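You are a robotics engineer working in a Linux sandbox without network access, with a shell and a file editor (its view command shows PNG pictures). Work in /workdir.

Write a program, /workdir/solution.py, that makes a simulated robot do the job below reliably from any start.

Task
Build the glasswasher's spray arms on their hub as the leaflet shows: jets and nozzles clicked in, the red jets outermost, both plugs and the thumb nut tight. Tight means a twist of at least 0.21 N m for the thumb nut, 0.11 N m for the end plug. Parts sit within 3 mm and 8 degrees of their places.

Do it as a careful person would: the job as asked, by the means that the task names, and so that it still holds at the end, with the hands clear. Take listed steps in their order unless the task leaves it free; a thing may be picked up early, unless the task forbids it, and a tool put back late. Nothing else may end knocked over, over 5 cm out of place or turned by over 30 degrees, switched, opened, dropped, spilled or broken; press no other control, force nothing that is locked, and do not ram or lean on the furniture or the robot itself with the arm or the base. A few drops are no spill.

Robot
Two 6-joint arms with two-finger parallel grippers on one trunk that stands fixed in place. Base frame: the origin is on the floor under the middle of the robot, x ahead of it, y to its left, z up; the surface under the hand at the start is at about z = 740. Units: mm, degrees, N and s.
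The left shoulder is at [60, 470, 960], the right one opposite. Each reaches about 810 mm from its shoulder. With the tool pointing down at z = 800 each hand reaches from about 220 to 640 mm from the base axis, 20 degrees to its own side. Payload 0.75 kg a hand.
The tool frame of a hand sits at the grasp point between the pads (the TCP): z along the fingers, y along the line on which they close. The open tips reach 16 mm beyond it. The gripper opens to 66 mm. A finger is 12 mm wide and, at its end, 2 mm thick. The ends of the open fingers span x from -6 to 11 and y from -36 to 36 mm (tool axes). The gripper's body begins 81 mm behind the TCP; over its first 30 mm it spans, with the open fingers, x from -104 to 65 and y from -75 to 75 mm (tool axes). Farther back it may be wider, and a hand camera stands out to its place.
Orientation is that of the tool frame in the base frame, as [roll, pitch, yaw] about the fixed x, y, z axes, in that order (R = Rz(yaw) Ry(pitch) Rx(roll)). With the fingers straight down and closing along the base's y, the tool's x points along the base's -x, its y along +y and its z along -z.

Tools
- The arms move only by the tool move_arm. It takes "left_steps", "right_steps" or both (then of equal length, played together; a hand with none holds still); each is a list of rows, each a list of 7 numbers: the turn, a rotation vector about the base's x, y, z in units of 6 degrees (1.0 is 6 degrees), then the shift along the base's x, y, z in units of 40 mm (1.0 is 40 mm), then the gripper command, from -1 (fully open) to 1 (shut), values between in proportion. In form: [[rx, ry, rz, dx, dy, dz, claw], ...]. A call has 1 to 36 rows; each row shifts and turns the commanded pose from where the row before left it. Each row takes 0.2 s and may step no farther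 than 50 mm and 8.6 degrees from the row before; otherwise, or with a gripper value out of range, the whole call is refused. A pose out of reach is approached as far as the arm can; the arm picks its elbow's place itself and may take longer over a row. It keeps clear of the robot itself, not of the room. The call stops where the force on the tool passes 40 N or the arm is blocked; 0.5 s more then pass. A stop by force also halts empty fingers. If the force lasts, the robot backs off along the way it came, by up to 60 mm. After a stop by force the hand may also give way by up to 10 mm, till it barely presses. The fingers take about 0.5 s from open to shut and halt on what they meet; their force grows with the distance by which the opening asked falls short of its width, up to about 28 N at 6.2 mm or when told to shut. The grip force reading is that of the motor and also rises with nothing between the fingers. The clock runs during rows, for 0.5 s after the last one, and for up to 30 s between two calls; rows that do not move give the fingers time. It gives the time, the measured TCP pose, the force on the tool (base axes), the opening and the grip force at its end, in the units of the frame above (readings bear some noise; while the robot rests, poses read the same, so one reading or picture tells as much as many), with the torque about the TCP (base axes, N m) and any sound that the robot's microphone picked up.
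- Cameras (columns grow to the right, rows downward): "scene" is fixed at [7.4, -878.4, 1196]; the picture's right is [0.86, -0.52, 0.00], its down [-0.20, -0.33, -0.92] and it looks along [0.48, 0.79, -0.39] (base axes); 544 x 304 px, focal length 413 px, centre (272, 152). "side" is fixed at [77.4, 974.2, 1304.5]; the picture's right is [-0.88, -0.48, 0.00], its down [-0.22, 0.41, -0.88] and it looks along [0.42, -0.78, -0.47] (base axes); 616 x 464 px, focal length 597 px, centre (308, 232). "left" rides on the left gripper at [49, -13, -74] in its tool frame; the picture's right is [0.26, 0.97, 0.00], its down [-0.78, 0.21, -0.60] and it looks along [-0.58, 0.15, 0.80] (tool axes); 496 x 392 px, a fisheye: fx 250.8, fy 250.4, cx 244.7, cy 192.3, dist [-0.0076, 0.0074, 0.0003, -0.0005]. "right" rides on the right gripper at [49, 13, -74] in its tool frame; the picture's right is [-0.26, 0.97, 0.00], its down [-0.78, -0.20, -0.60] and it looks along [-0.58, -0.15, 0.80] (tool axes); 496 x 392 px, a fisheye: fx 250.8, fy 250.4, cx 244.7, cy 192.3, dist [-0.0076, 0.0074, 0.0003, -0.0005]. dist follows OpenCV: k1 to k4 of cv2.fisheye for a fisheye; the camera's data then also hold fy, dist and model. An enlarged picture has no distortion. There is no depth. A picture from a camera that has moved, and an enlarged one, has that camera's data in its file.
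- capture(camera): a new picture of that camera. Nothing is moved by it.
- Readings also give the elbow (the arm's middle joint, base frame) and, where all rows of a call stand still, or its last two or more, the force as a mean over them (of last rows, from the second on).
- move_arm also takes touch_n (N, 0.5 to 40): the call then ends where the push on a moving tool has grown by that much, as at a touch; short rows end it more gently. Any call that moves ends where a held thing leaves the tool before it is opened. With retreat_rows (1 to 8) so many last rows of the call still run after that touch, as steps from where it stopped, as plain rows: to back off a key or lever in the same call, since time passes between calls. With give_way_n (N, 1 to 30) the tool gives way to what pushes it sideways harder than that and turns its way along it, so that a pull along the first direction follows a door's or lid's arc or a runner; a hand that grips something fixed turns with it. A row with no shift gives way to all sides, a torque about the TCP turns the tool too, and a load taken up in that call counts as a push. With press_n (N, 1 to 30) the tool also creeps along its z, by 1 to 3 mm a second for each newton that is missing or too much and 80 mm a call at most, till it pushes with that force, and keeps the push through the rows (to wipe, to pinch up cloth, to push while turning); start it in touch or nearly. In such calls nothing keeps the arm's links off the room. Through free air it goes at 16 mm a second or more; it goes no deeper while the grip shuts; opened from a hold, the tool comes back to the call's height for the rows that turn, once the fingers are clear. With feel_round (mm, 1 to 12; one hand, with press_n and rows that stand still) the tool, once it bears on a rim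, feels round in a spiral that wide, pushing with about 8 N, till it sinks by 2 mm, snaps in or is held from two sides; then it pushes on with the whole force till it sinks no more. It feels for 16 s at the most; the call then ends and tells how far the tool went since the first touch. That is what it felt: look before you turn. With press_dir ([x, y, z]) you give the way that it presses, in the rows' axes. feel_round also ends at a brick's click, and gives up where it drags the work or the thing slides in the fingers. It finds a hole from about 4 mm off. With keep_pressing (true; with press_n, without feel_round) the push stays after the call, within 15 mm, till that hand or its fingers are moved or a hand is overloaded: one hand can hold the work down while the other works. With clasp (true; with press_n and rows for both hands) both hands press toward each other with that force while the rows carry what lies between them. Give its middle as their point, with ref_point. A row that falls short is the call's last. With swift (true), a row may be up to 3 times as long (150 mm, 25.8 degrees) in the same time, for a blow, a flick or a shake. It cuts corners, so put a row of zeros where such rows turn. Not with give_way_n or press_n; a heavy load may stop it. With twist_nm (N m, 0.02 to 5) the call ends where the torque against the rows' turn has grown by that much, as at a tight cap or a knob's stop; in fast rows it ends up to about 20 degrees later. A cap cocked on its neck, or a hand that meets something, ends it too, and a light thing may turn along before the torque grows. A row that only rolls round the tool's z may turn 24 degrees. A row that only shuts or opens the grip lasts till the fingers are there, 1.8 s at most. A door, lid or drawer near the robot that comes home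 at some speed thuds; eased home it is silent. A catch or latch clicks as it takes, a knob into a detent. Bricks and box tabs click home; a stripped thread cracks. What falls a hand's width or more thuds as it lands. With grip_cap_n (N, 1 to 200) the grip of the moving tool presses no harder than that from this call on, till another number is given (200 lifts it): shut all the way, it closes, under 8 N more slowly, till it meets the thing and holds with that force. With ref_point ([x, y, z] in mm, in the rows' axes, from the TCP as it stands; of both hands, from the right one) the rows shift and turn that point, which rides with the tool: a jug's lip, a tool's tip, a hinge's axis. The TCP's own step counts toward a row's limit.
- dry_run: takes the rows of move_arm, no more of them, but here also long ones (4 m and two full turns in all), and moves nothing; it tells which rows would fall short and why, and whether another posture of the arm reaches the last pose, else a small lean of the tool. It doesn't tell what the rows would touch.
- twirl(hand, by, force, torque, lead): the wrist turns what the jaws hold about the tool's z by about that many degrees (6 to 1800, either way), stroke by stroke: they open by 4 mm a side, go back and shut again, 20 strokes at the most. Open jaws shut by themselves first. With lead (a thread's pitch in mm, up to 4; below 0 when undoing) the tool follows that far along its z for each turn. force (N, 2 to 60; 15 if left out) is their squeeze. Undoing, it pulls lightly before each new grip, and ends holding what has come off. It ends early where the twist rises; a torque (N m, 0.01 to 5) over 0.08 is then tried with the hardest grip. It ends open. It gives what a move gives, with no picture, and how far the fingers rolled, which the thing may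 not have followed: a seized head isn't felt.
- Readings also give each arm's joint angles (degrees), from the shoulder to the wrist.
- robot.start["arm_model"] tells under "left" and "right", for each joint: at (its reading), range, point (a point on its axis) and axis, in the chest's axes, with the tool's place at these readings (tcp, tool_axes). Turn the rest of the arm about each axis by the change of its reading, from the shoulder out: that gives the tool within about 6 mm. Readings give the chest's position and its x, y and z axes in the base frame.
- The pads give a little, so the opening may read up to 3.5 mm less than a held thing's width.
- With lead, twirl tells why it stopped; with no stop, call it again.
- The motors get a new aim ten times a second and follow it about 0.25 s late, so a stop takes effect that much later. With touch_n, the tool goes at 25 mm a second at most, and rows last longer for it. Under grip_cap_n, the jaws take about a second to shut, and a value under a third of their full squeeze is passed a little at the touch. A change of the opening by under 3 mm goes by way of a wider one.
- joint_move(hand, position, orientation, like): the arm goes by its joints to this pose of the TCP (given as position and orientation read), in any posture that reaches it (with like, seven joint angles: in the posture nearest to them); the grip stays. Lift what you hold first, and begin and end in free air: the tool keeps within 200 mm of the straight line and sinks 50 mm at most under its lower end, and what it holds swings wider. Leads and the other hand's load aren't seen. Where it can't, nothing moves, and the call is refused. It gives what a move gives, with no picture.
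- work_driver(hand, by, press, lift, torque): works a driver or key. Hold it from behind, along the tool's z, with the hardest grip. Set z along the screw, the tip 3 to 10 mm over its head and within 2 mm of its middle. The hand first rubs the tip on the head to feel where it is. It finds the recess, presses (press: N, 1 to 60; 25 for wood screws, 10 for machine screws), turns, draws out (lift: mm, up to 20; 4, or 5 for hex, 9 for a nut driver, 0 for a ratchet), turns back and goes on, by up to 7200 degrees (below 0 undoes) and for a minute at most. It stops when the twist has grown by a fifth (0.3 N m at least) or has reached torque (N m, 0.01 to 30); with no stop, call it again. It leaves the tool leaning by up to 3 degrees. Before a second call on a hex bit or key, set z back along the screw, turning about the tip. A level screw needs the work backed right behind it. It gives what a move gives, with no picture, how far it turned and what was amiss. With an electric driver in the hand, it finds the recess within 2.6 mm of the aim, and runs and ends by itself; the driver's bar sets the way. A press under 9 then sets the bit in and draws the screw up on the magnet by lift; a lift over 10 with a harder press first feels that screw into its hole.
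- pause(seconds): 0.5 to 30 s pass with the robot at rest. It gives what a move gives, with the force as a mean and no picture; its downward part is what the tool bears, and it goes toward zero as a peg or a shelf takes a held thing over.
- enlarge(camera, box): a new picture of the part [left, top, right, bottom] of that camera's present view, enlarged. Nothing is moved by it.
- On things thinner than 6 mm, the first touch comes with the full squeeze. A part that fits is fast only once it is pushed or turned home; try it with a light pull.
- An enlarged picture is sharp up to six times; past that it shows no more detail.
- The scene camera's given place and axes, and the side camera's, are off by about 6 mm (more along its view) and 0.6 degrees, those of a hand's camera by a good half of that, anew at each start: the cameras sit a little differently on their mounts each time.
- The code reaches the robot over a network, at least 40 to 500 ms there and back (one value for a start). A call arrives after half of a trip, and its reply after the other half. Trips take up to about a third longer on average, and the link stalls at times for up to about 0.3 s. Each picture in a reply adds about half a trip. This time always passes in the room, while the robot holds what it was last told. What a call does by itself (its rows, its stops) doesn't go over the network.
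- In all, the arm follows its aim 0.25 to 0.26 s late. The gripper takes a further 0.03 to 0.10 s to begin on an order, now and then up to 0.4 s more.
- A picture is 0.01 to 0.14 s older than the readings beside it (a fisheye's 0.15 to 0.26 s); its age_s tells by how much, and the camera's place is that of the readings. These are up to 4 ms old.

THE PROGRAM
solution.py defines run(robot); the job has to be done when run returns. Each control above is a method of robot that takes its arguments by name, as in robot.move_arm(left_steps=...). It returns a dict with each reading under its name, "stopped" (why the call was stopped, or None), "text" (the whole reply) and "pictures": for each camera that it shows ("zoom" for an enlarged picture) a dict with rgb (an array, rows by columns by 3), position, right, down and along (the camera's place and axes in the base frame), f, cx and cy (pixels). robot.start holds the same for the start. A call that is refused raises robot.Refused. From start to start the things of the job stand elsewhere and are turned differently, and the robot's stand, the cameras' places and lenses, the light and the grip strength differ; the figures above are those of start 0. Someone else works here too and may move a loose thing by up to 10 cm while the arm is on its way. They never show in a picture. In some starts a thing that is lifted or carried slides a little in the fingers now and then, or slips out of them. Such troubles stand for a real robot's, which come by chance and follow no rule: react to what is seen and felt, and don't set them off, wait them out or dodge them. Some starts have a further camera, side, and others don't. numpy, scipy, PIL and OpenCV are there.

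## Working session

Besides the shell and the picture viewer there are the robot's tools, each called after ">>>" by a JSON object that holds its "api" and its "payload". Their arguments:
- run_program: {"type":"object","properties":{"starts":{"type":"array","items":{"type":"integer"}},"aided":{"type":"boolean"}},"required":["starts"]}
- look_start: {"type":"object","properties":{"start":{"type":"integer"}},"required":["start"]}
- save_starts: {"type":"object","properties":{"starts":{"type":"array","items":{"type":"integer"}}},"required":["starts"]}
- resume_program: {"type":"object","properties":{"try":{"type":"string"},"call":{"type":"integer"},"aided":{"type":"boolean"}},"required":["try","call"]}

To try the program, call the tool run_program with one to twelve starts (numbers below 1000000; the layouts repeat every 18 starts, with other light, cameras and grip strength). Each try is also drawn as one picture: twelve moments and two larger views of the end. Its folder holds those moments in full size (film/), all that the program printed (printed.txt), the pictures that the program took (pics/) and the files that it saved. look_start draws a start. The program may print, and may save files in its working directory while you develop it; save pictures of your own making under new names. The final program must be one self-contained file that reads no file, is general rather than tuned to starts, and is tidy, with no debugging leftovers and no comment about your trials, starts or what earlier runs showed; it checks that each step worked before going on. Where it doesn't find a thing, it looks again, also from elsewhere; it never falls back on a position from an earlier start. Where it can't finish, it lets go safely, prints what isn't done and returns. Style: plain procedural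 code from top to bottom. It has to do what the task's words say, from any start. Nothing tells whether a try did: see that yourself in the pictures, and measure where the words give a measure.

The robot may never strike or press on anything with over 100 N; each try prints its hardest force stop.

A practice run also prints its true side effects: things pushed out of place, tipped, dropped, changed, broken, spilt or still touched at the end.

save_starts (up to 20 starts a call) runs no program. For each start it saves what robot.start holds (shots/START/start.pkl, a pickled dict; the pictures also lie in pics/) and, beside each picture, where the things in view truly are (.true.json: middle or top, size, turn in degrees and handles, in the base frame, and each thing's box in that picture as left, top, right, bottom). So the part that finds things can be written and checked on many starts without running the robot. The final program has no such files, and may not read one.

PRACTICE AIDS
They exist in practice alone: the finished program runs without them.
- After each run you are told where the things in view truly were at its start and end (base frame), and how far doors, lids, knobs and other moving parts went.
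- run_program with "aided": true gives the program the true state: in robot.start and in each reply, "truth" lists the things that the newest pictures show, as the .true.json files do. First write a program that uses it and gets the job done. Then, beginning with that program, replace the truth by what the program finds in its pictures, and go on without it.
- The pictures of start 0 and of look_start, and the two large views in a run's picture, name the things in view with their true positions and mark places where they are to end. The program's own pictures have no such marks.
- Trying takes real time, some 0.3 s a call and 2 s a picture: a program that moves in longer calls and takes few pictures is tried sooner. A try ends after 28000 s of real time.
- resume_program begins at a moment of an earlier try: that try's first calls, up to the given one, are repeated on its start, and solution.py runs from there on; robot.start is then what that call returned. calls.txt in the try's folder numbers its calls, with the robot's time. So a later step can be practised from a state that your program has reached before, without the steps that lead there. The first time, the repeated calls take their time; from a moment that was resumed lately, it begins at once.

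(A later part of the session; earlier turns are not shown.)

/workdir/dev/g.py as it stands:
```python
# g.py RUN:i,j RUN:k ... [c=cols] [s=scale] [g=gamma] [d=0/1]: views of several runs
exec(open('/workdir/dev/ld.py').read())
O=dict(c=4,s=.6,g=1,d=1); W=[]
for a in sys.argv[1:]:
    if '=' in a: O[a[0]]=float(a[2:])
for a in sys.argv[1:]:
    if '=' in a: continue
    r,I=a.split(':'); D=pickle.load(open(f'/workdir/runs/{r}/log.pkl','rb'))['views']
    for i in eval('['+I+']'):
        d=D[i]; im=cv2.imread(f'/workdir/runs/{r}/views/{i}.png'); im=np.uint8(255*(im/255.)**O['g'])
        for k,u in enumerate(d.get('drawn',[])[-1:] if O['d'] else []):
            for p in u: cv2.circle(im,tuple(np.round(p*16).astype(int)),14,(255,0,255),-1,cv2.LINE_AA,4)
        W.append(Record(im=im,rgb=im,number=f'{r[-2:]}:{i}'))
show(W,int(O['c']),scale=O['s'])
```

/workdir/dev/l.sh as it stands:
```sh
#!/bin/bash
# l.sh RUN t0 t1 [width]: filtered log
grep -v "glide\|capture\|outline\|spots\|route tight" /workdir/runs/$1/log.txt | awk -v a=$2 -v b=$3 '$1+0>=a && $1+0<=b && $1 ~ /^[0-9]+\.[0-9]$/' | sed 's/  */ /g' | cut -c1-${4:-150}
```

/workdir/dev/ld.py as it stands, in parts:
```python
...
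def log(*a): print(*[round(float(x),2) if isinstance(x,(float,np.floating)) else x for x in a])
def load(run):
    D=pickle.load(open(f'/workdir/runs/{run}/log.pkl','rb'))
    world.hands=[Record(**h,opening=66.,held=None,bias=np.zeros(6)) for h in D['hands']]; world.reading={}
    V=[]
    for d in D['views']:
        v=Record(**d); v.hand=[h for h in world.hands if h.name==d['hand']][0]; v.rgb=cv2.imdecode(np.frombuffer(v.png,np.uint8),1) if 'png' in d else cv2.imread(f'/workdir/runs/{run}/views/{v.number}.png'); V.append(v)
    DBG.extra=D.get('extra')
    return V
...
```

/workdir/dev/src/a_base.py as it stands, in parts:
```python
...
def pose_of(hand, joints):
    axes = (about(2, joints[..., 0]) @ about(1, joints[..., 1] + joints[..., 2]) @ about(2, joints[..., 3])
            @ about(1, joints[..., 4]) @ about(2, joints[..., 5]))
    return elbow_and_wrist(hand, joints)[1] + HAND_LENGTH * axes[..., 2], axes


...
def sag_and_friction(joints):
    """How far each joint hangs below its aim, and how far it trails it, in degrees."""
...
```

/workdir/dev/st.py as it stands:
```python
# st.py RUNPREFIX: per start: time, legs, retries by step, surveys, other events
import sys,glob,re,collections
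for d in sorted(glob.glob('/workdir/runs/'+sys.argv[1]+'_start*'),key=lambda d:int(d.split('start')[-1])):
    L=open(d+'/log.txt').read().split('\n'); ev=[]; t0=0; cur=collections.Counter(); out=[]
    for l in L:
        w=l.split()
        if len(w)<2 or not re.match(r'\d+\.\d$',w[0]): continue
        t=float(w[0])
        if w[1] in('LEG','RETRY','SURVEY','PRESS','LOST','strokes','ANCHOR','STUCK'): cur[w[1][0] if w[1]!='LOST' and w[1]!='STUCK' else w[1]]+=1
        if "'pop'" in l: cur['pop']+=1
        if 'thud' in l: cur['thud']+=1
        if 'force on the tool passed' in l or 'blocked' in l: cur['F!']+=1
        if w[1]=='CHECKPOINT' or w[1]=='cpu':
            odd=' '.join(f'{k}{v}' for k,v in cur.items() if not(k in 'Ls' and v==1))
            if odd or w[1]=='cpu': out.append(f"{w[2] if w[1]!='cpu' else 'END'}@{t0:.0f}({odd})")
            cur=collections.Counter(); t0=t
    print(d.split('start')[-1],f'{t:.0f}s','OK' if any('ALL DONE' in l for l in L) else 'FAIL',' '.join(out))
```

```bash
cd /workdir; cat > /tmp/a.py <<'E'
exec(open('/workdir/dev/ld.py').read())
import sys
r,n,t0,t1=sys.argv[1],sys.argv[2],float(sys.argv[3]),float(sys.argv[4])
D=pickle.load(open(f'/workdir/runs/{r}/log.pkl','rb'))
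H={h['name']:Record(**h) for h in D['hands']}
for e in D['extra']:
    if e['hand']!=n or not t0<e['t']<t1: continue
    h=H[e['hand']]; c=e['cmd']+sag_and_friction(e['cmd'])[0]
    d=pose_of(h,e['q'])[0]-pose_of(h,c)[0]
    print(e['t'],'d',d,'q',e['q'],'dq',e['q']-c,'F',e['F'],e['held'],pose_of(h,e['q'])[0].round())
E
cp /tmp/a.py dev/lag.py; python3 dev/lag.py 028_start24 right 195 275; dev/l.sh 028_start24 195 275 170
```

```text
211.0 d [ 1.3 -4.4  5.5] q [48.3 51.6 66.3  3.2 54.   3.7] dq [-0.4 -1.1  0.9 -0.1 -0.  -0.3] F [-2.9, -3.8, 0.9] None [408. -66. 812.]
212.5 d [ 1.8 -3.3  6.6] q [48.3 55.1 65.2  3.3 51.5  3.7] dq [-0.4 -0.9  0.3  0.2  0.6 -0.2] F [-3.0, -3.7, 1.0] None [412. -62. 786.]
213.7 d [ 1.5 -2.8  5.4] q [48.4 57.2 64.8  3.2 49.6  3.7] dq [-0.4 -0.8  0.5  0.3  0.3 -0.1] F [-3.4, -4.0, 1.7] None [413. -60. 769.]
215.0 d [ 2.3 -2.3  5.7] q [48.4 57.2 64.7  3.1 49.5  3.8] dq [-0.4 -0.8  0.4  0.2  0.1  0. ] F [-1.6, -2.8, 1.3] None [414. -59. 770.]
216.4 d [ 2.3 -2.5 -5.3] q [48.5 54.2 65.   2.9 52.7  3.7] dq [-0.4  0.8 -0.5 -0.   0.3  0. ] F [2.9, 2.5, -2.7] blue jet [411. -61. 795.]
220.0 d [6.6 1.3 8.5] q [  8.7  34.3 103.4   3.8  34.3  -0.7] dq [ 0.1 -0.7 -1.  -0.2  0.7  0.1] F [0.8, 0.1, 2.1] blue jet [ 457. -402.  793.]
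221.4 d [7.6 1.8 8.4] q [  8.7  37.  103.4   3.9  31.7  -0.8] dq [ 0.2 -0.6 -1.3 -0.4  1.2  0.4] F [1.2, 0.3, 1.2] blue jet [ 458. -402.  775.]
222.2 d [4.9 0.9 2.6] q [  8.6  37.  104.2   4.1  30.5  -1.2] dq [ 0.1  0.1 -0.9 -0.3  0.4  0.1] F [2.0, 0.5, -0.9] blue jet [ 456. -403.  773.]
223.1 d [ 7.3 -0.8  8.6] q [  8.6  37.7 104.3   4.2  29.5  -0.9] dq [-0.2 -0.9 -0.8 -0.2  0.5 -0.5] F [-0.1, 0.4, 3.2] blue jet [ 456. -403.  768.]
224.1 d [-0.3 -0.2  0.3] q [  8.6  37.7 104.1   4.2  30.2  -1. ] dq [-0.   0.1 -0.4 -0.1  0.9 -0.1] F [-1.5, -0.5, -1.2] blue jet [ 455. -403.  768.]
225.4 d [0.7 0.4 0.4] q [  8.6  37.7 104.2   4.7  29.8  -1.4] dq [-0.1  0.1 -0.3  0.4  0.4 -0.6] F [-0.2, -0.2, -1.3] blue jet [ 456. -402.  768.]
227.0 d [ 4.3  1.1 -0.2] q [  8.6  30.9 104.5   4.1  36.3  -0.7] dq [ 0.1  0.7 -1.2 -0.3  0.7  0.2] F [3.6, 0.6, -2.2] None [ 451. -403.  811.]
231.5 d [ 3.5 -3.7  5.4] q [52.2 44.7 79.2  2.4 48.   8.1] dq [-0.6 -0.8  0.2  0.1  0.4 -0.4] F [-2.6, -2.2, 1.0] None [357. -77. 812.]
233.0 d [ 3.3 -2.6  6.7] q [52.3 48.4 78.7  2.  44.8  8.5] dq [-0.4 -0.8 -0.1 -0.2  0.9 -0.1] F [-1.6, -4.3, 1.6] None [360. -74. 784.]
233.7 d [6.9 1.4 9.9] q [52.3 48.4 79.2  2.6 44.2  8.2] dq [-0.5 -0.8 -0.7 -0.1  0.6  0.4] F [1.2, 0.6, 1.4] None [358. -74. 782.]
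234.9 d [ 3.4 -2.2  5.4] q [52.3 50.5 78.4  2.5 42.7  7.6] dq [-0.6 -0.6 -0.1  0.4  0.7 -0.3] F [-2.2, -3.5, 1.8] None [360. -72. 768.]
235.7 d [ 3.1 -2.6 -3.4] q [52.4 50.5 79.1  2.2 42.4  8. ] dq [-0.5  0.6 -0.5  0.1  0.4 -0.6] F [3.6, 3.0, -1.9] None [358. -74. 766.]
237.0 d [ 3.  -3.1 -3.1] q [52.5 50.4 79.3  2.  42.4  8.2] dq [-0.5  0.5 -0.4 -0.   0.4 -0.5] F [3.4, 3.9, 0.8] None [358. -75. 766.]
238.4 d [ 3.3 -0.8 -4.1] q [52.6 46.8 79.7  2.2 45.2  8.3] dq [-0.4  0.7 -0.4 -0.  -0.2 -0.1] F [3.5, 4.1, -2.1] nozzle [355. -75. 793.]
240.7 d [-0.3  2.3  6.5] q [ 40.1  61.1  52.5   6.2  58.8 -18.3] dq [ 0.2 -0.4 -0.5 -0.2  0.8  0.3] F [-5.0, -3.0, 0.7] nozzle [484. -89. 791.]
242.1 d [ 2.5  3.  10.4] q [ 40.   63.2  52.4   5.9  57.7 -18.3] dq [-0.  -0.7 -0.7  0.2  0.8 -0.4] F [-1.2, -1.2, 0.7] nozzle [483. -92. 771.]
243.1 d [ 5.   1.  12.6] q [ 40.   63.9  52.    5.9  57.4 -18. ] dq [-0.3 -0.7 -1.2  0.2  1.5 -0.4] F [-4.4, -3.4, 5.7] nozzle [484. -91. 766.]
244.1 d [ 0.4 -0.4  1.1] q [ 40.   63.9  51.7   5.8  57.8 -18.1] dq [-0.1  0.1 -0.4 -0.   0.6 -0.1] F [-2.7, -2.6, 0.0] nozzle [485. -91. 767.]
245.4 d [0.9 0.  4.4] q [ 40.   63.8  51.1   5.7  58.7 -18.1] dq [-0.   0.  -1.  -0.1  1.4 -0.1] F [-4.3, -3.1, 0.8] nozzle [485. -91. 771.]
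247.0 d [-0.8  1.6 -6.8] q [ 39.8  59.4  51.4   5.7  63.3 -18.1] dq [ 0.1  1.4 -1.3  0.   0.8 -0.2] F [4.1, 5.3, -1.3] None [482. -95. 811.]
250.3 d [2.4 3.4 7. ] q [18.6 54.  62.6  4.9 48.5 -3.5] dq [ 0.2 -0.4 -0.7  0.2  0.5 -0.6] F [-2.1, -0.6, -0.1] None [ 594. -277.  813.]
251.6 d [0.1 0.6 6.6] q [18.2 57.9 58.9  5.7 49.2 -4.2] dq [ 0.1 -0.9  0.4 -0.2  0.1 -0.1] F [-4.3, -0.8, 0.5] None [ 602. -275.  794.]
252.8 d [ 1.7 -4.7  6.7] q [18.3 60.9 56.9  5.7 48.4 -3.7] dq [-0.5 -0.6 -0.2 -0.2  0.9 -0.4] F [-4.6, -1.6, 1.3] None [ 607. -274.  775.]
253.6 d [ 2.5 -4.8 -4.6] q [18.3 60.9 57.4  5.9 47.8 -3.8] dq [-0.5  0.9 -1.  -0.   0.6 -0.1] F [5.1, 1.6, -2.3] None [ 606. -274.  773.]
254.9 d [ 1.7 -4.2 -4.5] q [18.3 60.9 57.5  6.1 47.9 -4. ] dq [-0.5  0.9 -0.9  0.2  0.7 -0.4] F [4.9, 0.8, -0.3] None [ 605. -273.  773.]
256.3 d [ 0.9 -3.3 -8.8] q [18.3 57.9 58.4  5.6 50.3 -3.7] dq [-0.3  1.2 -0.7 -0.1  0.2 -0.2] F [5.1, 0.7, -3.1] scrap screen [ 601. -275.  796.]
259.9 d [ 4.5 -1.5  7.7] q [50.9 51.3 72.7  4.  40.8 -0.1] dq [-0.5 -0.9  0.2  0.1  0.  -0.2] F [0.8, 0.1, 0.7] scrap screen [394. -45. 791.]
261.2 d [-1.8 -1.7  3.9] q [50.9 53.6 72.1  5.3 39.5 -1.8] dq [ 0.  -0.8  0.6  0.1  0.3 -0.3] F [-3.1, -2.9, 1.1] scrap screen [392. -42. 774.]
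262.0 d [-2.2  0.2  4.9] q [50.8 53.7 71.7  4.7 39.6 -1.1] dq [ 0.2 -0.7  0.3  0.1  0.4 -0.6] F [-3.2, -3.6, 0.2] scrap screen [395. -42. 775.]
262.9 d [ 2.5  4.9 11.1] q [50.7 54.3 71.9  5.5 38.6 -1.4] dq [ 0.1 -0.9 -0.5  0.3  0.4 -0.5] F [0.2, 0.9, 3.4] scrap screen [395. -42. 769.]
263.9 d [-1.  -0.7  0.2] q [50.7 54.2 71.8  5.5 39.2 -1.6] dq [-0.  -0.  -0.1  0.1  0.6 -0.3] F [-0.7, -1.0, 0.2] scrap screen [394. -43. 769.]
265.2 d [-0.4 -0.4  0.2] q [50.7 54.3 71.8  5.6 39.  -1.6] dq [-0.   0.  -0.1  0.1  0.4 -0.4] F [1.3, 0.8, -0.6] scrap screen [395. -43. 769.]
266.8 d [-1.9  1.6 -2.2] q [50.6 47.7 74.8  5.2 42.7 -1.3] dq [ 0.3  0.4 -0.3 -0.   0.3 -0.2] F [3.3, 3.3, -1.9] None [387. -52. 812.]
271.6 d [ 4.3 -0.4  1.8] q [-18.3   7.9  98.2   2.1  83.6  -5.3] dq [ 0.2  0.7 -1.2  0.1  0.5 -0.1] F [4.2, -1.3, 0.0] None [ 344. -556.  983.]
 200.7 inspect red jet v 50 [460.8 58.7 739.9] d [ 0.6 0. -0.6] tilt 0.39 sup 0.86 0.86
 200.7 LEG None blue jet [408. -62. 740.] right [ 7.5 0. 48. 0. ] to [ 450. -400. 740.] cost 0.73
 211.0 inspect blue jet v 51 [408.3 -60.4 740. ] d [ 0.3 1.6 -0. ] tilt 0.36 sup 0.92 0.87
 215.0 grip 16.5 29.9
 220.0 held v 52 [-0. 0.9 -0.6] [ 0.1 0.2 -0. ] sup 0.78
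 227.0 inspect blue jet v 53 [ 449.5 -400.7 739.8] d [ 0.2 -0.1 0. ] tilt 0.45 sup 0.95 0.86
 227.0 LEG None nozzle [354. -74. 740.] right [ 7.5 0. 48. 0. ] to [480. -90. 740.] cost 0.78
 231.5 inspect nozzle v 54 [354.8 -73.7 739.4] d [ 0.8 0.3 -0.6] tilt 0.29 sup 0.93 0.87
 237.0 grip 12.6 29.8
 240.7 held v 55 [ 0.5 1. -1.5] [-0.2 -0.5 0. ] sup 0.76
 247.0 inspect nozzle v 56 [480.6 -90.6 739.7] d [-0. 0.4 -1.6] tilt 0.31 sup 0.9 0.87
 247.0 LEG None scrap screen [ 601.9 -269.9 743.3] right [15. 0. 24. 0.] to [390. -40. 740.] cost 5.5
 250.3 inspect scrap screen v 57 [ 601.2 -270.1 741.6] d [-0.7 -0.2 -1.7] tilt 1.61 sup 0.61 
 254.9 grip 45.9 29.9
 259.9 held v 58 [-1.5 0.8 -1.3] [ 0.5 -0.5 -0.2] sup 0.59
 266.8 inspect scrap screen v 59 [389.2 -41.1 739.2] d [-0.2 -0.5 -0.6] tilt 1.4 sup 0.57 
 266.8 LEG 0 scrap screen [389.2 -41.1 739.2] left [ 30. 0. 300. 0.] to [429.8 189.4 751.7] cost 1.2
```

```bash
cd /workdir; python3 dev/lag.py 028_start24 right 271 912 | cut -c1-150 | head -40; grep -n " 27[0-9]\.\| 26[6-9]\.\| 89[0-9]\." runs/028_start24/calls.txt | head -20; grep -n "move_arm\|joint_move" runs/028_start24/log.txt | grep -v "heard" | cut -c1-250 | head
```

```text
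271.6 d [ 4.3 -0.4  1.8] q [-18.3   7.9  98.2   2.1  83.6  -5.3] dq [ 0.2  0.7 -1.2  0.1  0.5 -0.1] F [4.2, -1.3, 0.0] None [ 344. -556.  983.]
356.4 d [ 5.4 -0.8  8.3] q [  9.   24.2 112.5   3.6  42.7  -0. ] dq [-0.3 -1.  -0.8  0.1  0.8 -0.4] F [0.9, -0.2, 1.7] None [ 388. -410.  821.]
357.9 d [ 6.8 -2.2  7.6] q [  9.   26.4 115.7   3.2  35.    0.5] dq [-0.8 -0.9 -0.8  0.5  0.8 -0.8] F [1.4, -0.4, 0.8] None [ 385. -412.  798.]
358.7 d [ 7.5 -2.8  7.5] q [  9.1  26.6 115.8   3.1  34.8   0.5] dq [-0.9 -0.8 -1.   0.4  0.8 -0.9] F [1.0, -1.4, 0.4] None [ 385. -412.  796.]
359.5 d [ 7.1 -2.3  7.7] q [  9.4  26.6 116.    3.1  34.6   0.5] dq [-0.8 -0.9 -0.9  0.5  0.8 -1. ] F [0.5, -1.0, 2.2] None [ 384. -410.  796.]
360.6 d [ 6.7 -1.4  6.5] q [  9.6  30.3 116.2   3.   30.8   0.9] dq [-0.6 -0.7 -0.9  0.5  0.8 -0.9] F [-0.1, -1.4, 1.7] None [ 384. -410.  774.]
362.0 d [ 6.2 -1.1  6.3] q [  9.8  30.3 116.2   2.6  30.9   1.5] dq [-0.4 -0.7 -0.8  0.1  0.9 -0.3] F [-1.2, -0.6, 0.6] None [ 383. -410.  774.]
363.4 d [-0.5 -1.7 -3. ] q [ 10.1  25.9 115.4   2.3  35.7   1.7] dq [-0.1  0.7 -0.3 -0.4  0.3  0.1] F [-0.3, -1.2, -3.5] end plug [ 386. -407.  801.]
367.3 d [ 2.9 -2.   7.9] q [55.6 62.1 48.   3.4 69.5  4.9] dq [-0.3 -0.8 -0.  -0.2  0.7 -0.2] F [-2.5, -5.9, 0.4] end plug [363.  -7. 800.]
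368.6 d [ 4.5  1.8 10.8] q [55.6 63.  50.1  3.4 66.   4.8] dq [-0.3 -0.6 -1.  -0.1  1.   0.4] F [-1.2, -0.7, 1.3] end plug [362.  -8. 782.]
369.6 d [ 4.5  2.4 11.5] q [55.6 63.3 50.8  3.4 64.4  4.6] dq [-0.2 -0.9 -0.6 -0.   0.6  0.3] F [0.7, 0.7, 4.1] end plug [363.  -8. 775.]
370.8 d [-0.5 -0.8  0.2] q [55.7 63.4 50.6  3.3 64.8  4.6] dq [ 0.   0.1 -0.3 -0.1  0.6 -0. ] F [1.1, 3.1, 0.9] end plug [363.  -8. 775.]
372.1 d [-0.7 -0.6  0.2] q [55.6 63.2 51.1  3.5 64.3  4.5] dq [-0.  -0.1  0.2  0.1  0.1 -0.1] F [2.8, 4.1, -1.1] end plug [362.  -8. 775.]
373.7 d [-1.4 -2.9 -8.9] q [55.6 59.5 49.4  3.3 69.8  4.5] dq [-0.   1.2 -0.6 -0.1  0.9 -0.1] F [0.1, 0.0, -2.5] None [363.  -8. 819.]
379.1 d [3.4 0.7 1.6] q [-18.1   7.6  98.5   2.   83.5  -5.1] dq [ 0.3  0.5 -0.9  0.   0.4  0.2] F [3.3, -0.2, 0.2] None [ 343. -555.  983.]
625.8 d [ 3.  -4.7  7.5] q [ 22.8  65.6  56.9 -56.6  11.   69.3] dq [-0.4 -0.7 -0.3  4.3  0.8 -4. ] F [-4.5, -2.2, 1.4] None [ 705. -233.  802.]
627.1 d [-0.2  1.9  6.1] q [ 22.2  71.8  45.8 -28.4  15.6  40.7] dq [ 0.2 -0.6  0.   1.   0.6 -0.9] F [-5.3, -1.5, 2.4] None [ 723. -227.  786.]
628.3 d [-0.8  3.9  5.6] q [ 22.1  76.   39.2 -24.1  17.4  36.1] dq [ 0.3 -0.5 -0.2  1.1  0.8 -1.1] F [-5.8, -2.7, 1.6] None [ 734. -222.  775.]
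629.6 d [-0.4  3.4  5.4] q [ 22.1  76.1  39.1 -23.8  17.3  35.9] dq [ 0.2 -0.5 -0.2  1.3  0.7 -1.3] F [-5.0, -2.1, 1.8] None [ 734. -223.  775.]
630.8 d [ -0.2  -4.3 -12.2] q [ 22.   71.3  44.7 -24.3  17.1  36.5] dq [-0.3  1.4 -1.   1.8  1.  -2.1] F [8.0, 2.5, -2.9] end plug [ 725. -227.  794.]
636.4 d [ 4.1 -1.1  7.7] q [ 65.7  75.6  20.7  39.9  39.5 -44.6] dq [-0.4 -0.3 -0.7 -0.7  0.9  0.6] F [0.7, 0.7, 0.3] end plug [289. 235. 888.]
638.0 d [ 5.1 -1.1 43.1] q [ 66.4  78.9   9.5  31.5  45.8 -37. ] dq [-0.5 -5.9  4.8  1.2 -1.  -1.6] F [-6.6, -13.5, 6.5] end plug [289. 241. 908.]
639.2 d [ 7.1  0.1 63.9] q [ 66.5  78.2   8.7  30.6  46.2 -36.4] dq [-0.5 -7.6  5.   0.8 -1.1 -1.5] F [-7.4, -15.8, 6.9] end plug [290. 242. 922.]
641.1 d [ 7.2 -2.  39.2] q [ 66.6  79.   10.9  30.8  45.2 -36.6] dq [-0.5 -6.8  7.2  1.1 -2.4 -2. ] F [-1.3, -2.8, 2.2] end plug [288. 239. 897.]
642.2 d [ 6.5 -0.6 51.4] q [ 66.7  78.5  10.1  30.5  45.9 -36.6] dq [-0.5 -7.4  6.4  0.9 -1.9 -2.2] F [-5.7, -13.5, 4.1] end plug [287. 240. 908.]
643.9 d [ 5.4  1.4 60.5] q [ 66.7  78.7   8.3  30.4  46.7 -36. ] dq [-0.4 -7.1  4.6  0.9 -1.2 -1.5] F [-3.4, -9.2, 6.7] end plug [287. 242. 917.]
645.5 d [ 3.4 -0.2 47.6] q [ 66.7  78.8  10.   30.7  46.2 -36.7] dq [-0.3 -7.   6.3  1.1 -1.7 -2.2] F [-5.7, -13.8, 4.8] end plug [285. 240. 904.]
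647.0 d [ 1.9  0.8 50.9] q [ 66.7  78.5  10.1  30.4  46.  -36.5] dq [-0.1 -7.3  6.4  1.  -1.9 -2. ] F [-6.9, -13.6, 3.8] end plug [286. 240. 908.]
648.3 d [-1.  -2.2 23. ] q [ 66.7  79.   11.5  30.1  46.3 -36.2] dq [ 0.1 -8.5 13.1  2.  -4.9 -3.9] F [-1.2, -3.2, 1.2] end plug [285. 236. 890.]
650.0 d [ 3.   1.3 56.3] q [ 66.7  79.1   8.3  29.6  47.  -35.5] dq [-0.2 -9.5  9.9  1.6 -3.3 -2.9] F [-3.6, -6.7, 4.6] end plug [288. 240. 911.]
651.5 d [ 5.1 -1.1 41.6] q [ 66.7  79.   10.9  30.4  45.5 -36.9] dq [-0.4 -9.6 12.5  2.6 -4.8 -4.2] F [-4.7, -9.2, 3.3] end plug [287. 239. 896.]
652.7 d [ 5.8 -3.5 26.1] q [ 66.7  79.5  12.4  30.7  44.8 -37.1] dq [-0.5 -9.1 14.   2.9 -5.5 -4.5] F [-1.4, -3.8, 1.6] end plug [286. 237. 880.]
653.7 d [ 6.  -2.4 35.6] q [ 66.7  79.1  11.7  30.8  45.2 -37.3] dq [-0.6 -9.5 13.3  3.  -5.1 -4.7] F [-4.3, -9.7, 2.7] end plug [286. 238. 890.]
654.8 d [ 7.1 -1.2 43.1] q [ 66.7  79.   10.8  30.4  45.4 -36.7] dq [-0.6 -9.6 12.4  2.6 -4.9 -4.1] F [-2.2, -5.1, 3.4] end plug [287. 239. 897.]
656.2 d [ 5.4 -2.  38.3] q [ 66.8  79.1  11.2  30.3  45.5 -36.7] dq [-0.5 -9.5 12.8  2.5 -4.8 -4. ] F [-2.8, -5.7, 2.3] end plug [285. 239. 893.]
657.3 d [ 3.   1.1 55.6] q [ 66.8  78.6   9.5  30.   46.3 -36.5] dq [ -0.2 -10.   11.1   2.2  -4.1  -3.8] F [-7.5, -14.7, 4.5] end plug [285. 241. 910
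658.9 d [-1.5 -2.5 12.1] q [ 66.9  79.6  12.4  30.3  45.3 -36.6] dq [ 0.  -8.  14.1  2.8 -5.9 -4.5] F [1.8, 4.1, -1.0] end plug [284. 236. 877.]
660.3 d [-2.8  0.  36.4] q [ 66.8  79.1  10.9  30.5  45.9 -36.6] dq [ 0.2 -9.3 12.5  2.2 -4.5 -3.8] F [-2.7, -6.5, 2.7] end plug [284. 238. 894.]
661.5 d [-2.4 -0.2 39.4] q [ 66.7  79.   10.6  30.4  46.3 -36.6] dq [ 0.1 -9.4 12.2  2.2 -4.1 -3.8] F [-2.7, -5.6, 3.2] end plug [286. 238. 897.]
662.8 d [-1.1  0.8 43. ] q [ 66.6  78.8  10.5  30.3  45.9 -36.5] dq [ 0.1 -9.5 12.1  2.  -4.5 -3.7] F [-3.0, -6.4, 3.7] end plug [287. 239. 901.]
154:154 266.8 s move_arm
155:155 266.9 s enlarge
156:156 271.6 s move_arm
157:157 277.0 s move_arm
158:158 277.1 s enlarge
159:159 278.4 s move_arm
160:160 279.5 s move_arm
578:578 891.0 s move_arm
579:579 891.0 s enlarge
580:580 891.1 s enlarge
581:581 891.5 s enlarge
582:582 896.4 s move_arm
583:583 899.8 s move_arm
584:584 899.9 s enlarge
239: 407.8        move_arm stopped in row 17 (left hand): the torque grew by the amount asked; the commanded pose is now the measured one {'stopped in row 17 (left hand)': 'the torque grew by the amount asked; the commanded pose is now the measured o
267: 537.6        move_arm stopped in row 17 (left hand): the torque grew by the amount asked; the commanded pose is now the measured one {'stopped in row 17 (left hand)': 'the torque grew by the amount asked; the commanded pose is now the measured o
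280: 560.7        move_arm stopped in row 3 (left hand): the torque grew by the amount asked; the commanded pose is now the measured one {'stopped in row 3 (left hand)': 'the torque grew by the amount asked; the commanded pose is now the measured one
293: 581.3        move_arm stopped in row 3 (left hand): the torque grew by the amount asked; the commanded pose is now the measured one {'stopped in row 3 (left hand)': 'the torque grew by the amount asked; the commanded pose is now the measured one
306: 602.6        move_arm stopped in row 6 (left hand): the torque grew by the amount asked; the commanded pose is now the measured one {'stopped in row 6 (left hand)': 'the torque grew by the amount asked; the commanded pose is now the measured one
417: 851.8        move_arm stopped in row 14 (left hand): the torque grew by the amount asked; the commanded pose is now the measured one {'stopped in row 14 (left hand)': 'the torque grew by the amount asked; the commanded pose is now the measured o
```

```bash
cd /workdir; python3 - <<'E'
import pickle
s=pickle.load(open('shots/6/start.pkl','rb'))
print(s['arm_model']['right'])
E
python3 dev/lag.py 028_start24 right 662 912 | cut -c1-150 | tail -42; dev/l.sh 028_start24 630 760 170
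```

```text
{'at': [55.01, 30.91, 0.0, 64.52, 0.07, 85.95, 54.56], 'range': [[-175.0, 175.0], [-104.0, 70.0], [0.0, 0.0], [2.0, 178.0], [-175.0, 175.0], [-105.0, 126.0], [-175.0, 175.0]], 'point': [[60.0, -470.0, -48.1], [60.0, -470.0, 0.0], [60.0, -470.0, 0.0], [177.7, -301.9, 226.8], [291.8, -138.8, 207.9], [348.9, -57.2, 198.4], [347.4, -59.2, 93.7]], 'axis': [[0.0, 0.0, 1.0], [-0.8192, 0.5735, 0.0], [0.0, 0.0, 0.0], [-0.8192, 0.5735, 0.0], [0.5709, 0.8156, -0.0946], [-0.8192, 0.5735, 0.0011], [-0.0148, -0.0191, -0.9997]], 'slides': [False, False, False, False, False, False, False], 'tcp': [346.1, -61.1, -1.3], 'tool_axes': [[-0.9999, -0.0068, 0.0141], [-0.0071, 0.9998, -0.019], [-0.014, -0.0191, -0.9997]]}
662.8 d [-1.1  0.8 43. ] q [ 66.6  78.8  10.5  30.3  45.9 -36.5] dq [ 0.1 -9.5 12.1  2.  -4.5 -3.7] F [-3.0, -6.4, 3.7] end plug [287. 239. 901.]
664.1 d [ 0.   1.8 58.5] q [ 66.5  78.6   8.5  30.3  47.  -36.3] dq [-0.  -9.7 10.1  2.  -3.4 -3.5] F [-7.5, -13.9, 5.3] end plug [289. 240. 916.]
665.7 d [ 6.2  0.8 59.2] q [ 66.5  78.7   8.1  29.8  46.9 -35.8] dq [-0.4 -9.6  9.7  1.5 -3.5 -3. ] F [-3.2, -6.0, 4.1] end plug [289. 240. 917.]
667.3 d [ 4.8 -4.1 20.9] q [ 66.6  79.6  12.5  31.1  44.9 -37.4] dq [-0.5 -8.8 14.1  2.9 -5.5 -4.6] F [-1.4, -4.9, 0.7] end plug [286. 236. 879.]
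668.3 d [ 4.5 -4.4 22.8] q [ 66.6  79.3  12.5  30.9  45.2 -37.4] dq [-0.4 -9.  14.2  2.7 -5.3 -4.6] F [-4.1, -7.8, 1.8] end plug [286. 236. 881.]
669.5 d [ 4.2 -1.9 35.7] q [ 66.6  78.9   9.5  29.9  47.3 -35.9] dq [-0.4 -8.5 11.1  2.  -4.  -3.6] F [-6.0, -9.6, 3.1] end plug [286. 238. 904.]
671.4 d [ 6.3 -3.9 30.6] q [ 66.7  79.3  11.4  30.3  45.7 -36.8] dq [-0.6 -9.1 13.   2.3 -4.5 -4. ] F [-3.8, -9.1, 1.5] end plug [286. 237. 888.]
672.5 d [ 5.7 -5.9 11.4] q [ 66.7  79.7  13.8  31.   44.3 -37.6] dq [-0.6 -8.7 15.4  3.2 -6.3 -5.1] F [0.2, 1.1, -0.1] end plug [285. 234. 868.]
673.6 d [ 5.9 -3.5 32. ] q [ 66.8  79.1  11.7  29.9  45.7 -36.7] dq [-0.5 -9.3 13.3  2.1 -4.9 -4.1] F [-5.2, -10.9, 1.6] end plug [285. 237. 888.]
674.8 d [ 1.9 -0.3 41.8] q [ 66.9  78.9  10.6  30.3  46.  -36.6] dq [-0.2 -9.4 12.2  2.5 -4.5 -4. ] F [-1.6, -3.1, 2.9] end plug [284. 239. 898.]
676.1 d [-1.5  0.5 41.2] q [ 66.9  79.2  10.   29.7  46.5 -36.3] dq [ 0.1 -9.2 11.6  1.9 -4.1 -3.7] F [-5.6, -11.7, 3.0] end plug [285. 239. 897.]
677.3 d [-2.7 -2.1 21.5] q [ 66.9  79.4  12.6  30.1  45.1 -36.8] dq [ 0.2 -9.  14.2  2.2 -5.4 -4.3] F [-3.4, -8.6, 1.8] end plug [284. 236. 878.]
678.2 d [-3.5 -3.3 13.9] q [ 66.8  79.6  13.4  30.4  44.8 -37.2] dq [ 0.2 -8.8 15.   2.6 -5.8 -4.7] F [-2.3, -5.5, 0.0] end plug [284. 234. 870.]
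679.6 d [-3.6 -1.3 19.6] q [ 66.8  79.5  11.   29.6  46.6 -35.7] dq [ 0.2 -8.  12.6  2.1 -4.7 -3.7] F [1.6, 2.7, 0.6] end plug [284. 236. 886.]
681.1 d [-1.4  2.2 41.8] q [ 66.7  79.1  10.3  30.5  45.4 -37. ] dq [ 0.2 -5.7  4.6  0.8 -1.5 -1.4] F [-1.8, -2.3, 2.2] end plug [287. 240. 899.]
682.5 d [-2.5  0.6 32.2] q [ 66.7  79.1  11.7  30.9  45.3 -36.9] dq [ 0.2 -5.6  6.   1.2 -1.9 -2. ] F [-2.3, -1.7, 2.2] end plug [286. 238. 889.]
683.6 d [-2.3 -1.8 19.5] q [ 66.7  79.6  12.7  30.3  45.  -36.9] dq [ 0.2 -5.2  7.   0.9 -2.2 -1.9] F [-4.4, -6.9, 0.5] end plug [286. 235. 876.]
684.7 d [-2.4 -0.2 30.5] q [ 66.6  79.3  11.6  31.1  45.6 -37.1] dq [ 0.1 -5.5  5.9  1.2 -1.6 -2.2] F [-0.7, -2.4, 2.6] end plug [285. 237. 888.]
686.1 d [-0.4 -2.1 24.6] q [ 66.6  79.2  12.6  30.6  45.1 -37.2] dq [-0.1 -5.6  6.9  1.3 -2.  -2.3] F [-0.8, -2.2, 0.9] end plug [286. 236. 881.]
687.0 d [ 2.2 -5.  12.9] q [ 66.6  79.5  13.8  30.4  44.6 -36.9] dq [-0.2 -5.3  8.1  1.  -2.6 -2. ] F [-2.0, -3.7, 0.7] end plug [286. 233. 869.]
688.0 d [ 2.4 -5.7  9.2] q [ 66.7  79.6  14.1  31.2  44.4 -37.7] dq [-0.3 -5.1  8.4  1.5 -2.7 -2.8] F [-1.0, -3.9, 0.1] end plug [285. 233. 866.]
689.4 d [ 3.1 -3.3 25. ] q [ 66.7  79.   11.   29.8  46.7 -36.1] dq [-0.3 -6.1  7.9  1.4 -2.4 -2.6] F [-3.7, -8.4, 1.8] end plug [285. 236. 892.]
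692.8 d [ 2.2  1.6 23. ] q [  40.    56.7   73.1   69.    53.5 -115.5] dq [-0.2 -2.4  0.1 -0.5  1.2  0.3] F [0.0, 0.4, 1.9] end plug [378.  -7. 816.]
694.3 d [ 2.6 -4.5 20.5] q [  40.    58.5   73.    70.6   52.6 -117.9] dq [-0.7 -2.8  1.5 -0.2  1.  -0. ] F [-2.9, -2.6, 2.3] end plug [378.  -7. 801.
695.5 d [ 3.5 -3.4 21.3] q [  40.3   59.3   72.6   70.7   51.8 -117.1] dq [-0.6 -3.   1.5 -0.1  0.6  0. ] F [-2.1, -2.3, 0.9] end plug [379.  -5. 795.
697.0 d [ 3.8 -3.7 19.7] q [  40.3   60.6   72.    71.3   51.6 -118.8] dq [-0.7 -2.7  1.5 -0.1  0.6 -0. ] F [-3.2, -2.0, 2.4] end plug [379.  -4. 786.
698.0 d [ 0.1 -0.6  7.9] q [  40.3   60.1   71.9   70.9   52.  -118.5] dq [-0.1 -1.   0.2 -0.4  0.6  0.4] F [1.9, 2.3, -2.0] end plug [379.  -4. 790.]
699.4 d [-1.2 -0.8  8.2] q [  40.3   60.1   72.    70.7   52.3 -118.6] dq [-0.1 -1.   0.3 -0.5  0.9  0.3] F [1.3, 1.0, -2.0] end plug [378.  -4. 791.]
700.9 d [ 0.   1.3 10. ] q [  36.7   54.6   75.    67.7   56.  -118.5] dq [-0.  -0.9 -0.3 -0.3  0.9  0.2] F [4.6, 2.7, -1.9] None [391. -32. 826.]
707.4 d [ 2.3 -0.8 13.8] q [-18.3   6.4  97.4   1.8  85.   -5.5] dq [ 0.1 -0.7 -2.  -0.2  2.  -0.9] F [3.7, -1.2, 1.0] None [ 342. -557.  995.]
899.8 d [ 6.2  0.4 20.7] q [ 35.8  20.3 117.7  -6.1  35.4  45.9] dq [-0.1 -3.1 -1.  -1.   2.9  0.2] F [0.5, 0.6, 1.4] None [ 335. -287.  826.]
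901.6 d [ 2.5  2.7 18.8] q [ 35.8  25.  119.   -7.7  29.1  48.1] dq [ 0.7 -3.3 -0.2 -1.4  2.3  1. ] F [-0.6, 0.5, 1.4] None [ 335. -288.  797.]
902.5 d [-1.6  0.3 17.4] q [ 35.7  25.9 118.5  -7.1  28.2  47.3] dq [ 0.8 -3.4  0.5 -1.7  2.4  1.4] F [-2.9, -0.9, -0.3] None [ 338. -284.  793.]
903.5 d [ 2.8  3.2 19.1] q [ 35.3  25.9 118.8  -6.1  27.9  46.6] dq [ 0.6 -3.4 -0.1 -1.   2.1  1. ] F [0.4, 0.6, 1.2] None [ 337. -286.  792.]
904.7 d [-2.2  0.3 17.1] q [ 35.3  28.7 118.5  -7.8  25.5  47.9] dq [ 0.7 -3.4  0.7 -1.3  2.3  0.8] F [-2.5, -0.3, 1.1] None [ 340. -286.  778.]
905.6 d [-1.3  0.3 16.8] q [ 35.2  28.8 118.6  -7.8  25.1  47.9] dq [ 0.7 -3.4  0.7 -1.8  1.9  1.6] F [-2.5, -1.5, 1.1] None [ 341. -286.  778.]
907.2 d [-0.8 -4.9 10.9] q [ 35.7  19.3 118.6  -5.7  34.3  45.7] dq [-0.1 -2.1  0.1 -1.4  2.4  1.1] F [1.1, -0.5, -2.4] None [ 335. -287.  828.]
909.5 d [-1.2 -1.2 16.5] q [ 32.5  23.5 112.5   2.3  42.4  35.9] dq [ 0.4 -3.1  0.3 -1.4  1.9  1. ] F [-3.6, -0.7, 0.3] None [ 340. -285.  824.]
911.2 d [ 2.   0.6 18.4] q [ 32.3  27.7 113.7   2.6  37.6  35.6] dq [ 0.4 -3.2  0.  -1.4  2.1  1.1] F [-0.9, 1.1, 1.8] None [ 339. -287.  797.]
 636.4 held v 119 [-0.2 1.5 -0. ] [-0.5 -2.5 0.6] sup 0.63
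 636.4 carrier v 120 [428. 190.2 807.3] d [-0.2 0.7 -0.3] [-0.8 -1.2 -1.4] sup 0.81 273
 647.0 RETRY 4
 648.3 held v 122 [-0.4 -0.5 0.4] [-0. -0.1 0. ] sup 0.61
 648.3 carrier v 123 [428. 190.7 806. ] d [ 0.1 0.4 -1.3] [-0.2 -0.1 -0.4] sup 0.79 275
 657.3 RETRY 4
 658.9 held v 125 [ 0.2 0.4 -0.4] [ 0.1 0. -0.1] sup 0.59
 658.9 carrier v 126 [428.6 191.4 809. ] d [0.6 0.7 3. ] [0.3 0.1 0.5] sup 0.41 251
 668.3 RETRY 4
 669.5 held v 128 [ 0.3 -0.2 -0.2] [-0. 0. 0.] sup 0.62
 669.5 carrier v 129 [428.3 191.7 808.1] d [-0.4 0.3 -0.9] [-0.4 -0.1 -0.3] sup 0.8 255
 678.2 RETRY 4
 679.6 held v 131 [ 0.3 -0.1 -0.1] [-0.1 -0.1 0.1] sup 0.59
 679.6 carrier v 132 [429.1 190.7 807.7] d [ 0.9 -1. -0.4] [0.1 0. 1. ] sup 0.81 272
 688.0 RETRY 4
 689.4 held v 134 [-0.3 0.6 0.3] [-0.1 0. 0.1] sup 0.62
 692.8 held v 135 [ 0.1 -0.4 -0.3] [ 0. 0.1 -0. ] sup 0.61
 700.9 inspect end plug v 136 [360.2 2.7 740.6] d [-2.2 1.5 -9.5] tilt 0.25 sup 0.73 0.76
 700.9 LEG 4 end plug [360.2 2.7 740.6] left [ 7.5 0. 204. 0. ] to [277.1 246.9 818.8] cost 0.21
 712.6 inspect end plug v 137 [360.9 5.6 738.4] d [ 0.6 2.9 -2.2] tilt 1.69 sup 0.71 0.85
 717.6 grip 23.6 30.3
 722.1 held v 138 [ 0.5 0.1 -0.3] [ 0.3 1. -0. ] sup 0.57
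 722.1 carrier v 139 [429.9 190.6 806.8] d [ 0.7 -0.1 -1. ] [ 0.2 -0.1 1. ] sup 0.69 487
 727.9 at 3 0 [ 0.4 -0.5 4.6] [-0.6 -0.3 4. ]
 728.7 at 3 1.5 [ 0.8 -0.3 3.6] [-3. 2.7 2.2]
 731.4 at 3 1.5 wiggle [ 1.1 -1.7 2.8] [ 1.5 -3.9 -0.2]
 731.4 held v 141 [-0.1 0.1 -0.1] [-0.1 -0. 0. ] sup 0.56
 731.4 carrier v 142 [430.2 190.4 806.7] d [ 0.3 -0.2 -0.1] [-0.4 -0.6 -0.5] sup 0.68 457
 731.4 entered? [ 1.1 -0.3 5.1] tilt 0.68
 731.4 thread start 90
 741.2 carrier v 144 [430.9 189.1 805.7] d [ 0.7 -1.3 -1. ] [ 0.1 -0. 0.8] sup 0.75 335
 741.2 seated? 4 v 146 [ 0.8 -1.9 7. ] tilt 0.77 sup 0.67
 741.2 strokes 1.8 left [ 0. 0. 30. 0. 0. 0. -120. 0.]
 747.8 carrier v 147 [429.6 191. 805.7] d [-1.3 1.9 -0. ] [ 0.2 -0.3 -0.9] sup 0.74 120
 747.8 seated? 4 v 149 [0.2 1.1 7.4] tilt 1.33 sup 0.65
 757.5 stroke False False 0.09 -150.13 23.2 [-1.2 -2.4 33.2] [ 1.9 -1.1 -0.7]
```

```bash
cd /workdir; python3 dev/st.py 028; dev/l.sh 028_start20 300 800 175 | grep -v "held v\|  at " | head -70
```

```text
18 405s FAIL survey@0(S1) site@62(L3) END@263(L2 R5 F!3)
19 2013s FAIL survey@0(S1) site@56(L5) 2@258(R1) END@459(L20 R5 S15)
20 3230s OK survey@0(S1) site@66(L2) 0@150(L4 S3 F!3 R1) 2@587(L4) 3@691(s3) 4@926(L2) 11@1311(L2) 12@1382(L2) 14@1501(L3) 15@1565(L3) 16@1682(L12 R2 LOST1 S8 P1) 17@2854(L2) END@3223()
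21 1621s OK survey@0(S1) site@58(L2) 0@120(L2 S1) 7@743(L2) 10@853(L2) 13@981(L2) 16@1113(L2) 18@1219(s2) END@1616()
22 1887s FAIL survey@0(S1) site@58(L8) 2@358(L3) 3@427(L2) END@596(L8 R1 S16)
23 2160s OK survey@0(S1) site@53(L3) 0@142(L2 S1) 2@339(L4) 3@419(L14 s14) 4@730(L12 s12) 5@1018(L7 thud3) 6@1197(L6 S1) 8@1405(L2) 10@1495(L2) 15@1674(L2) 18@1805(L2 LOST1 S1) END@2155()
24 1060s FAIL survey@0(S1) 0@95(L6 S1) 3@348(L2 s4) 4@616(L2 R5) END@891(L20)
25 1692s FAIL survey@0(S1) site@54(L6) 0@206(L8 S7) 3@957(s2) END@1133(R1 s20)
26 1227s FAIL survey@0(S1) site@59(L2) 1@175(L2 S1) 2@289(L4) 4@566(L2 s2) 6@841(L2) 8@936(L2) 10@1024(L3) END@1177(L2 F!1 A1 S1)
 311.6 inspect scrap screen v 60 [484.2 -48.3 745.6] d [-0.2 0.2 -1.9] tilt 2.39 sup 0.51 
 311.6 SURVEY
 380.1 LEG 0 scrap screen [484.6 -48.8 742. ] right [30. 0. 24. 0.] to [ 398.5 -232.3 752.4] cost 1.26
 396.2 inspect scrap screen v 83 [484.7 -48.4 744.9] d [0.2 0.4 2.9] tilt 1.61 sup 0.5 
 401.3 grip 45.6 31.5
 407.5 carrier v 85 [ 398.1 -231.8 740.8] d [-0.4 0.5 0.4] [-0.1 -0.1 -0. ] sup 0.28 432
 415.6 at 33 0 [ 0.4 -0.4 33.8] [0.1 0.9 0.3]
 417.2 at 0 0 [ 1.3 0.8 17.3] [-13.2 -11.1 31.9]
 419.2 move_arm stopped in row 5 (right hand): the force on the tool passed its limit at 44 N (the readings are from after the stop); the commanded pose is now the measured on
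 420.3 at -1 2 [ 0.3 0.8 17.4] [-0.3 -1.4 0.5]
 423.8 move_arm stopped in row 14 (right hand): the force on the tool passed its limit at 40 N (the readings are from after the stop); the commanded pose is now the measured o
 424.9 at -1 3 wiggle [-0. 0.9 17.4] [-0.6 -0.2 -1. ]
 426.6 move_arm stopped in row 5 (right hand): the force on the tool passed its limit at 51 N (the readings are from after the stop); the commanded pose is now the measured on
 427.7 at -1 7 [ 0.1 0.6 17.2] [ 0.9 -0.6 -1.2]
 427.7 RETRY 0
 431.3 carrier v 88 [ 398.8 -231.7 741.3] d [0.6 0.1 0.5] [ 0.1 0.2 -0. ] sup 0.17 507
 446.4 inspect scrap screen v 91 [484.5 -44.1 744.5] d [ 1.3 2.2 -2.3] tilt 3.61 sup 0.57 
 446.4 SURVEY
 514.8 LEG 0 scrap screen [484.8 -45.9 741.7] right [30. 0. 24. 0.] to [ 398.5 -232.1 752. ] cost 1.26
 530.8 inspect scrap screen v 114 [485.2 -44.4 744.1] d [0.4 1.5 2.4] tilt 3.66 sup 0.57 
 535.8 grip 46.4 33.2
 542.0 carrier v 116 [ 397.6 -231.7 740.2] d [-0.9 0.4 0.3] [ 0. -0.2 0.1] sup 0.26 440
 548.0 at 33 0 [-0.3 0.1 33.5] [ 0.9 0.3 -0.4]
 549.7 at 0 0 [-0.8 0.1 0.7] [0.3 0.6 0.9]
 554.4 carrier v 118 [ 397.6 -231.5 740.5] d [-0. 0.2 0.2] [0.1 0. 0.2] sup 0.62 306
 554.4 seated? 0 v 120 [-0.4 0.6 -0.2] tilt 0.32 sup 0.61
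 554.4 CHECKPOINT 0 call 264
 554.4 LEG 1 bearing ring [470.2 20.9 739.9] right [22.5 0. 48. 0. ] to [ 397.5 -231.7 794.5] cost 0.96
 560.7 inspect bearing ring v 121 [469.8 24.8 738.8] d [-0.3 4. -1.1] tilt 0.84 sup 0.69 0.8
 567.2 grip 38.8 33.3
 572.8 carrier v 123 [ 399.1 -231.6 740.5] d [ 1.5 -0.1 -0. ] [-0.2 -0.2 -0.1] sup 0.62 722
 578.7 at 67 0 [ 0.5 0.3 67.6] [0.3 0.1 1.8]
 581.0 at 0 0 [ 0.5 -0.6 1.6] [-0.6 1.4 2.7]
 581.9 at -1 2 [ 0.1 -0.6 -0.1] [-2. -3.1 2.8]
 586.6 carrier v 125 [ 399.3 -232. 740.6] d [ 0.2 -0.4 0.1] [ 0. -0.1 0.1] sup 0.68 480
 586.6 seated? 1 v 127 [-0.1 -0.1 -0.4] tilt 0.54 sup 0.71
 586.6 CHECKPOINT 1 call 286
 586.6 LEG None nozzle [352. -12. 740.] right [ 7.5 0. 60. 0. ] to [360. -80. 740.] cost 0.26
 593.9 inspect nozzle v 128 [335.3 -2.5 745. ] d [-16.7 9.5 5. ] tilt 90.38 sup 0.75 0.89
 593.9 LEG None nozzle [335.3 -2.5 745. ] right [90. 0. 12. 0.] to [332.5 -77.5 747. ] cost 1.94
 604.2 inspect nozzle v 129 [336.1 -3.1 745.2] d [ 0.9 -0.6 0.2] tilt 90.35 sup 0.79 0.93
 609.4 grip 12.4 33.1
 622.2 inspect nozzle v 131 [331.4 -74.1 745.7] d [-1.6 2.5 -0.7] tilt 90.66 sup 0.76 0.93
 622.2 LEG None wash arm [494. 111.6 747.4] left [22.5 0. 0. 0. ] to [470. -20. 740.] cost 6.64
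 633.4 inspect wash arm v 132 [494.9 112.9 748.3] d [0.9 1.3 0.9] tilt 0.19 sup 0.89 
 639.6 grip 45.6 32.9
 651.8 inspect wash arm v 134 [469.7 -21.6 740.4] d [ 0.3 -0. -1.3] tilt 0.45 sup 0.76 
 651.8 LEG 2 wash arm [469.7 -21.6 740.4] right [15. 0. 0. 6.] to [ 398.9 -232. 806.6] cost 1.01
 663.0 inspect wash arm v 135 [468.9 -22. 738.5] d [-0.9 -0.3 -1.9] tilt 0.61 sup 0.74 
 668.3 grip 46.2 33.1
 673.6 carrier v 137 [ 398.9 -231.7 740.6] d [-0.5 0.3 -0. ] [-0. 0. -0.2] sup 0.42 181
 683.0 at 55 0 [-0.3 0.8 56. ] [ 1.1 0.2 -1.1]
 685.0 at 0 0 [-0.1 0.5 1.8] [ 0.8 0.6 -2.5]
 686.0 at -1 2 [-0. 0.5 0.6] [-0.4 0.4 4. ]
 690.8 carrier v 139 [ 399.2 -231.7 740.5] d [ 0.3 0.1 -0.1] [-0.1 0. 0.1] sup 0.64 458
 690.8 seated? 2 v 141 [ 0.1 -0.3 -0.2] tilt 0.29 sup 0.66
 690.8 CHECKPOINT 2 call 343
 690.8 LEG 3 end plug [ 494. -406. 744.] right [ 0. 0. 12. 0.] to [ 240.4 -265.2 816.9] cost 0.19
 696.0 inspect end plug v 142 [ 494.5 -406. 741.7] d [ 0.5 -0. -2.3] tilt 0.89 sup 0.69 0.93
 702.2 grip 23.6 33.0
 707.5 carrier v 144 [ 399.1 -231.2 805.8] d [ 0.1 0.6 -0.5] [-0. -0.3 -0.2] sup 0.69 102
 714.3 at 3 0 [0.2 0.6 3.9] [-0.4 0. 2.7]
 715.4 at 3 1.5 [-0.2 -1.3 1.7] [1.4 1.2 0.3]
 718.6 at 3 1.5 wiggle [-0. -0.6 3.1] [ 3.8 3.3 -1.7]
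 718.6 carrier v 147 [ 398.3 -231.2 805.5] d [-0.8 0.1 -0.3] [ 0.7 -0.3 0.1] sup 0.68 69
 718.6 entered? [-1.1 -1.9 5.7] tilt 4.63
 718.6 thread start 90
 730.8 carrier v 149 [ 399.6 -231.8 805.6] d [ 1.3 -0.6 0.1] [-0.6 0.1 0.1] sup 0.75 95
 730.8 seated? 3 v 151 [-0.5 1.3 7. ] tilt 0.81 sup 0.65
 730.8 strokes 1.82 right [ 0. 0. 120. 0. 0. 0. -30. 0.]
```

```bash
cd /workdir; python3 dev/g.py 028_start20:60,83,84,85,86,87,88,89,91,115,116,117 c=4 s=.62
```

```text
(no output)
```

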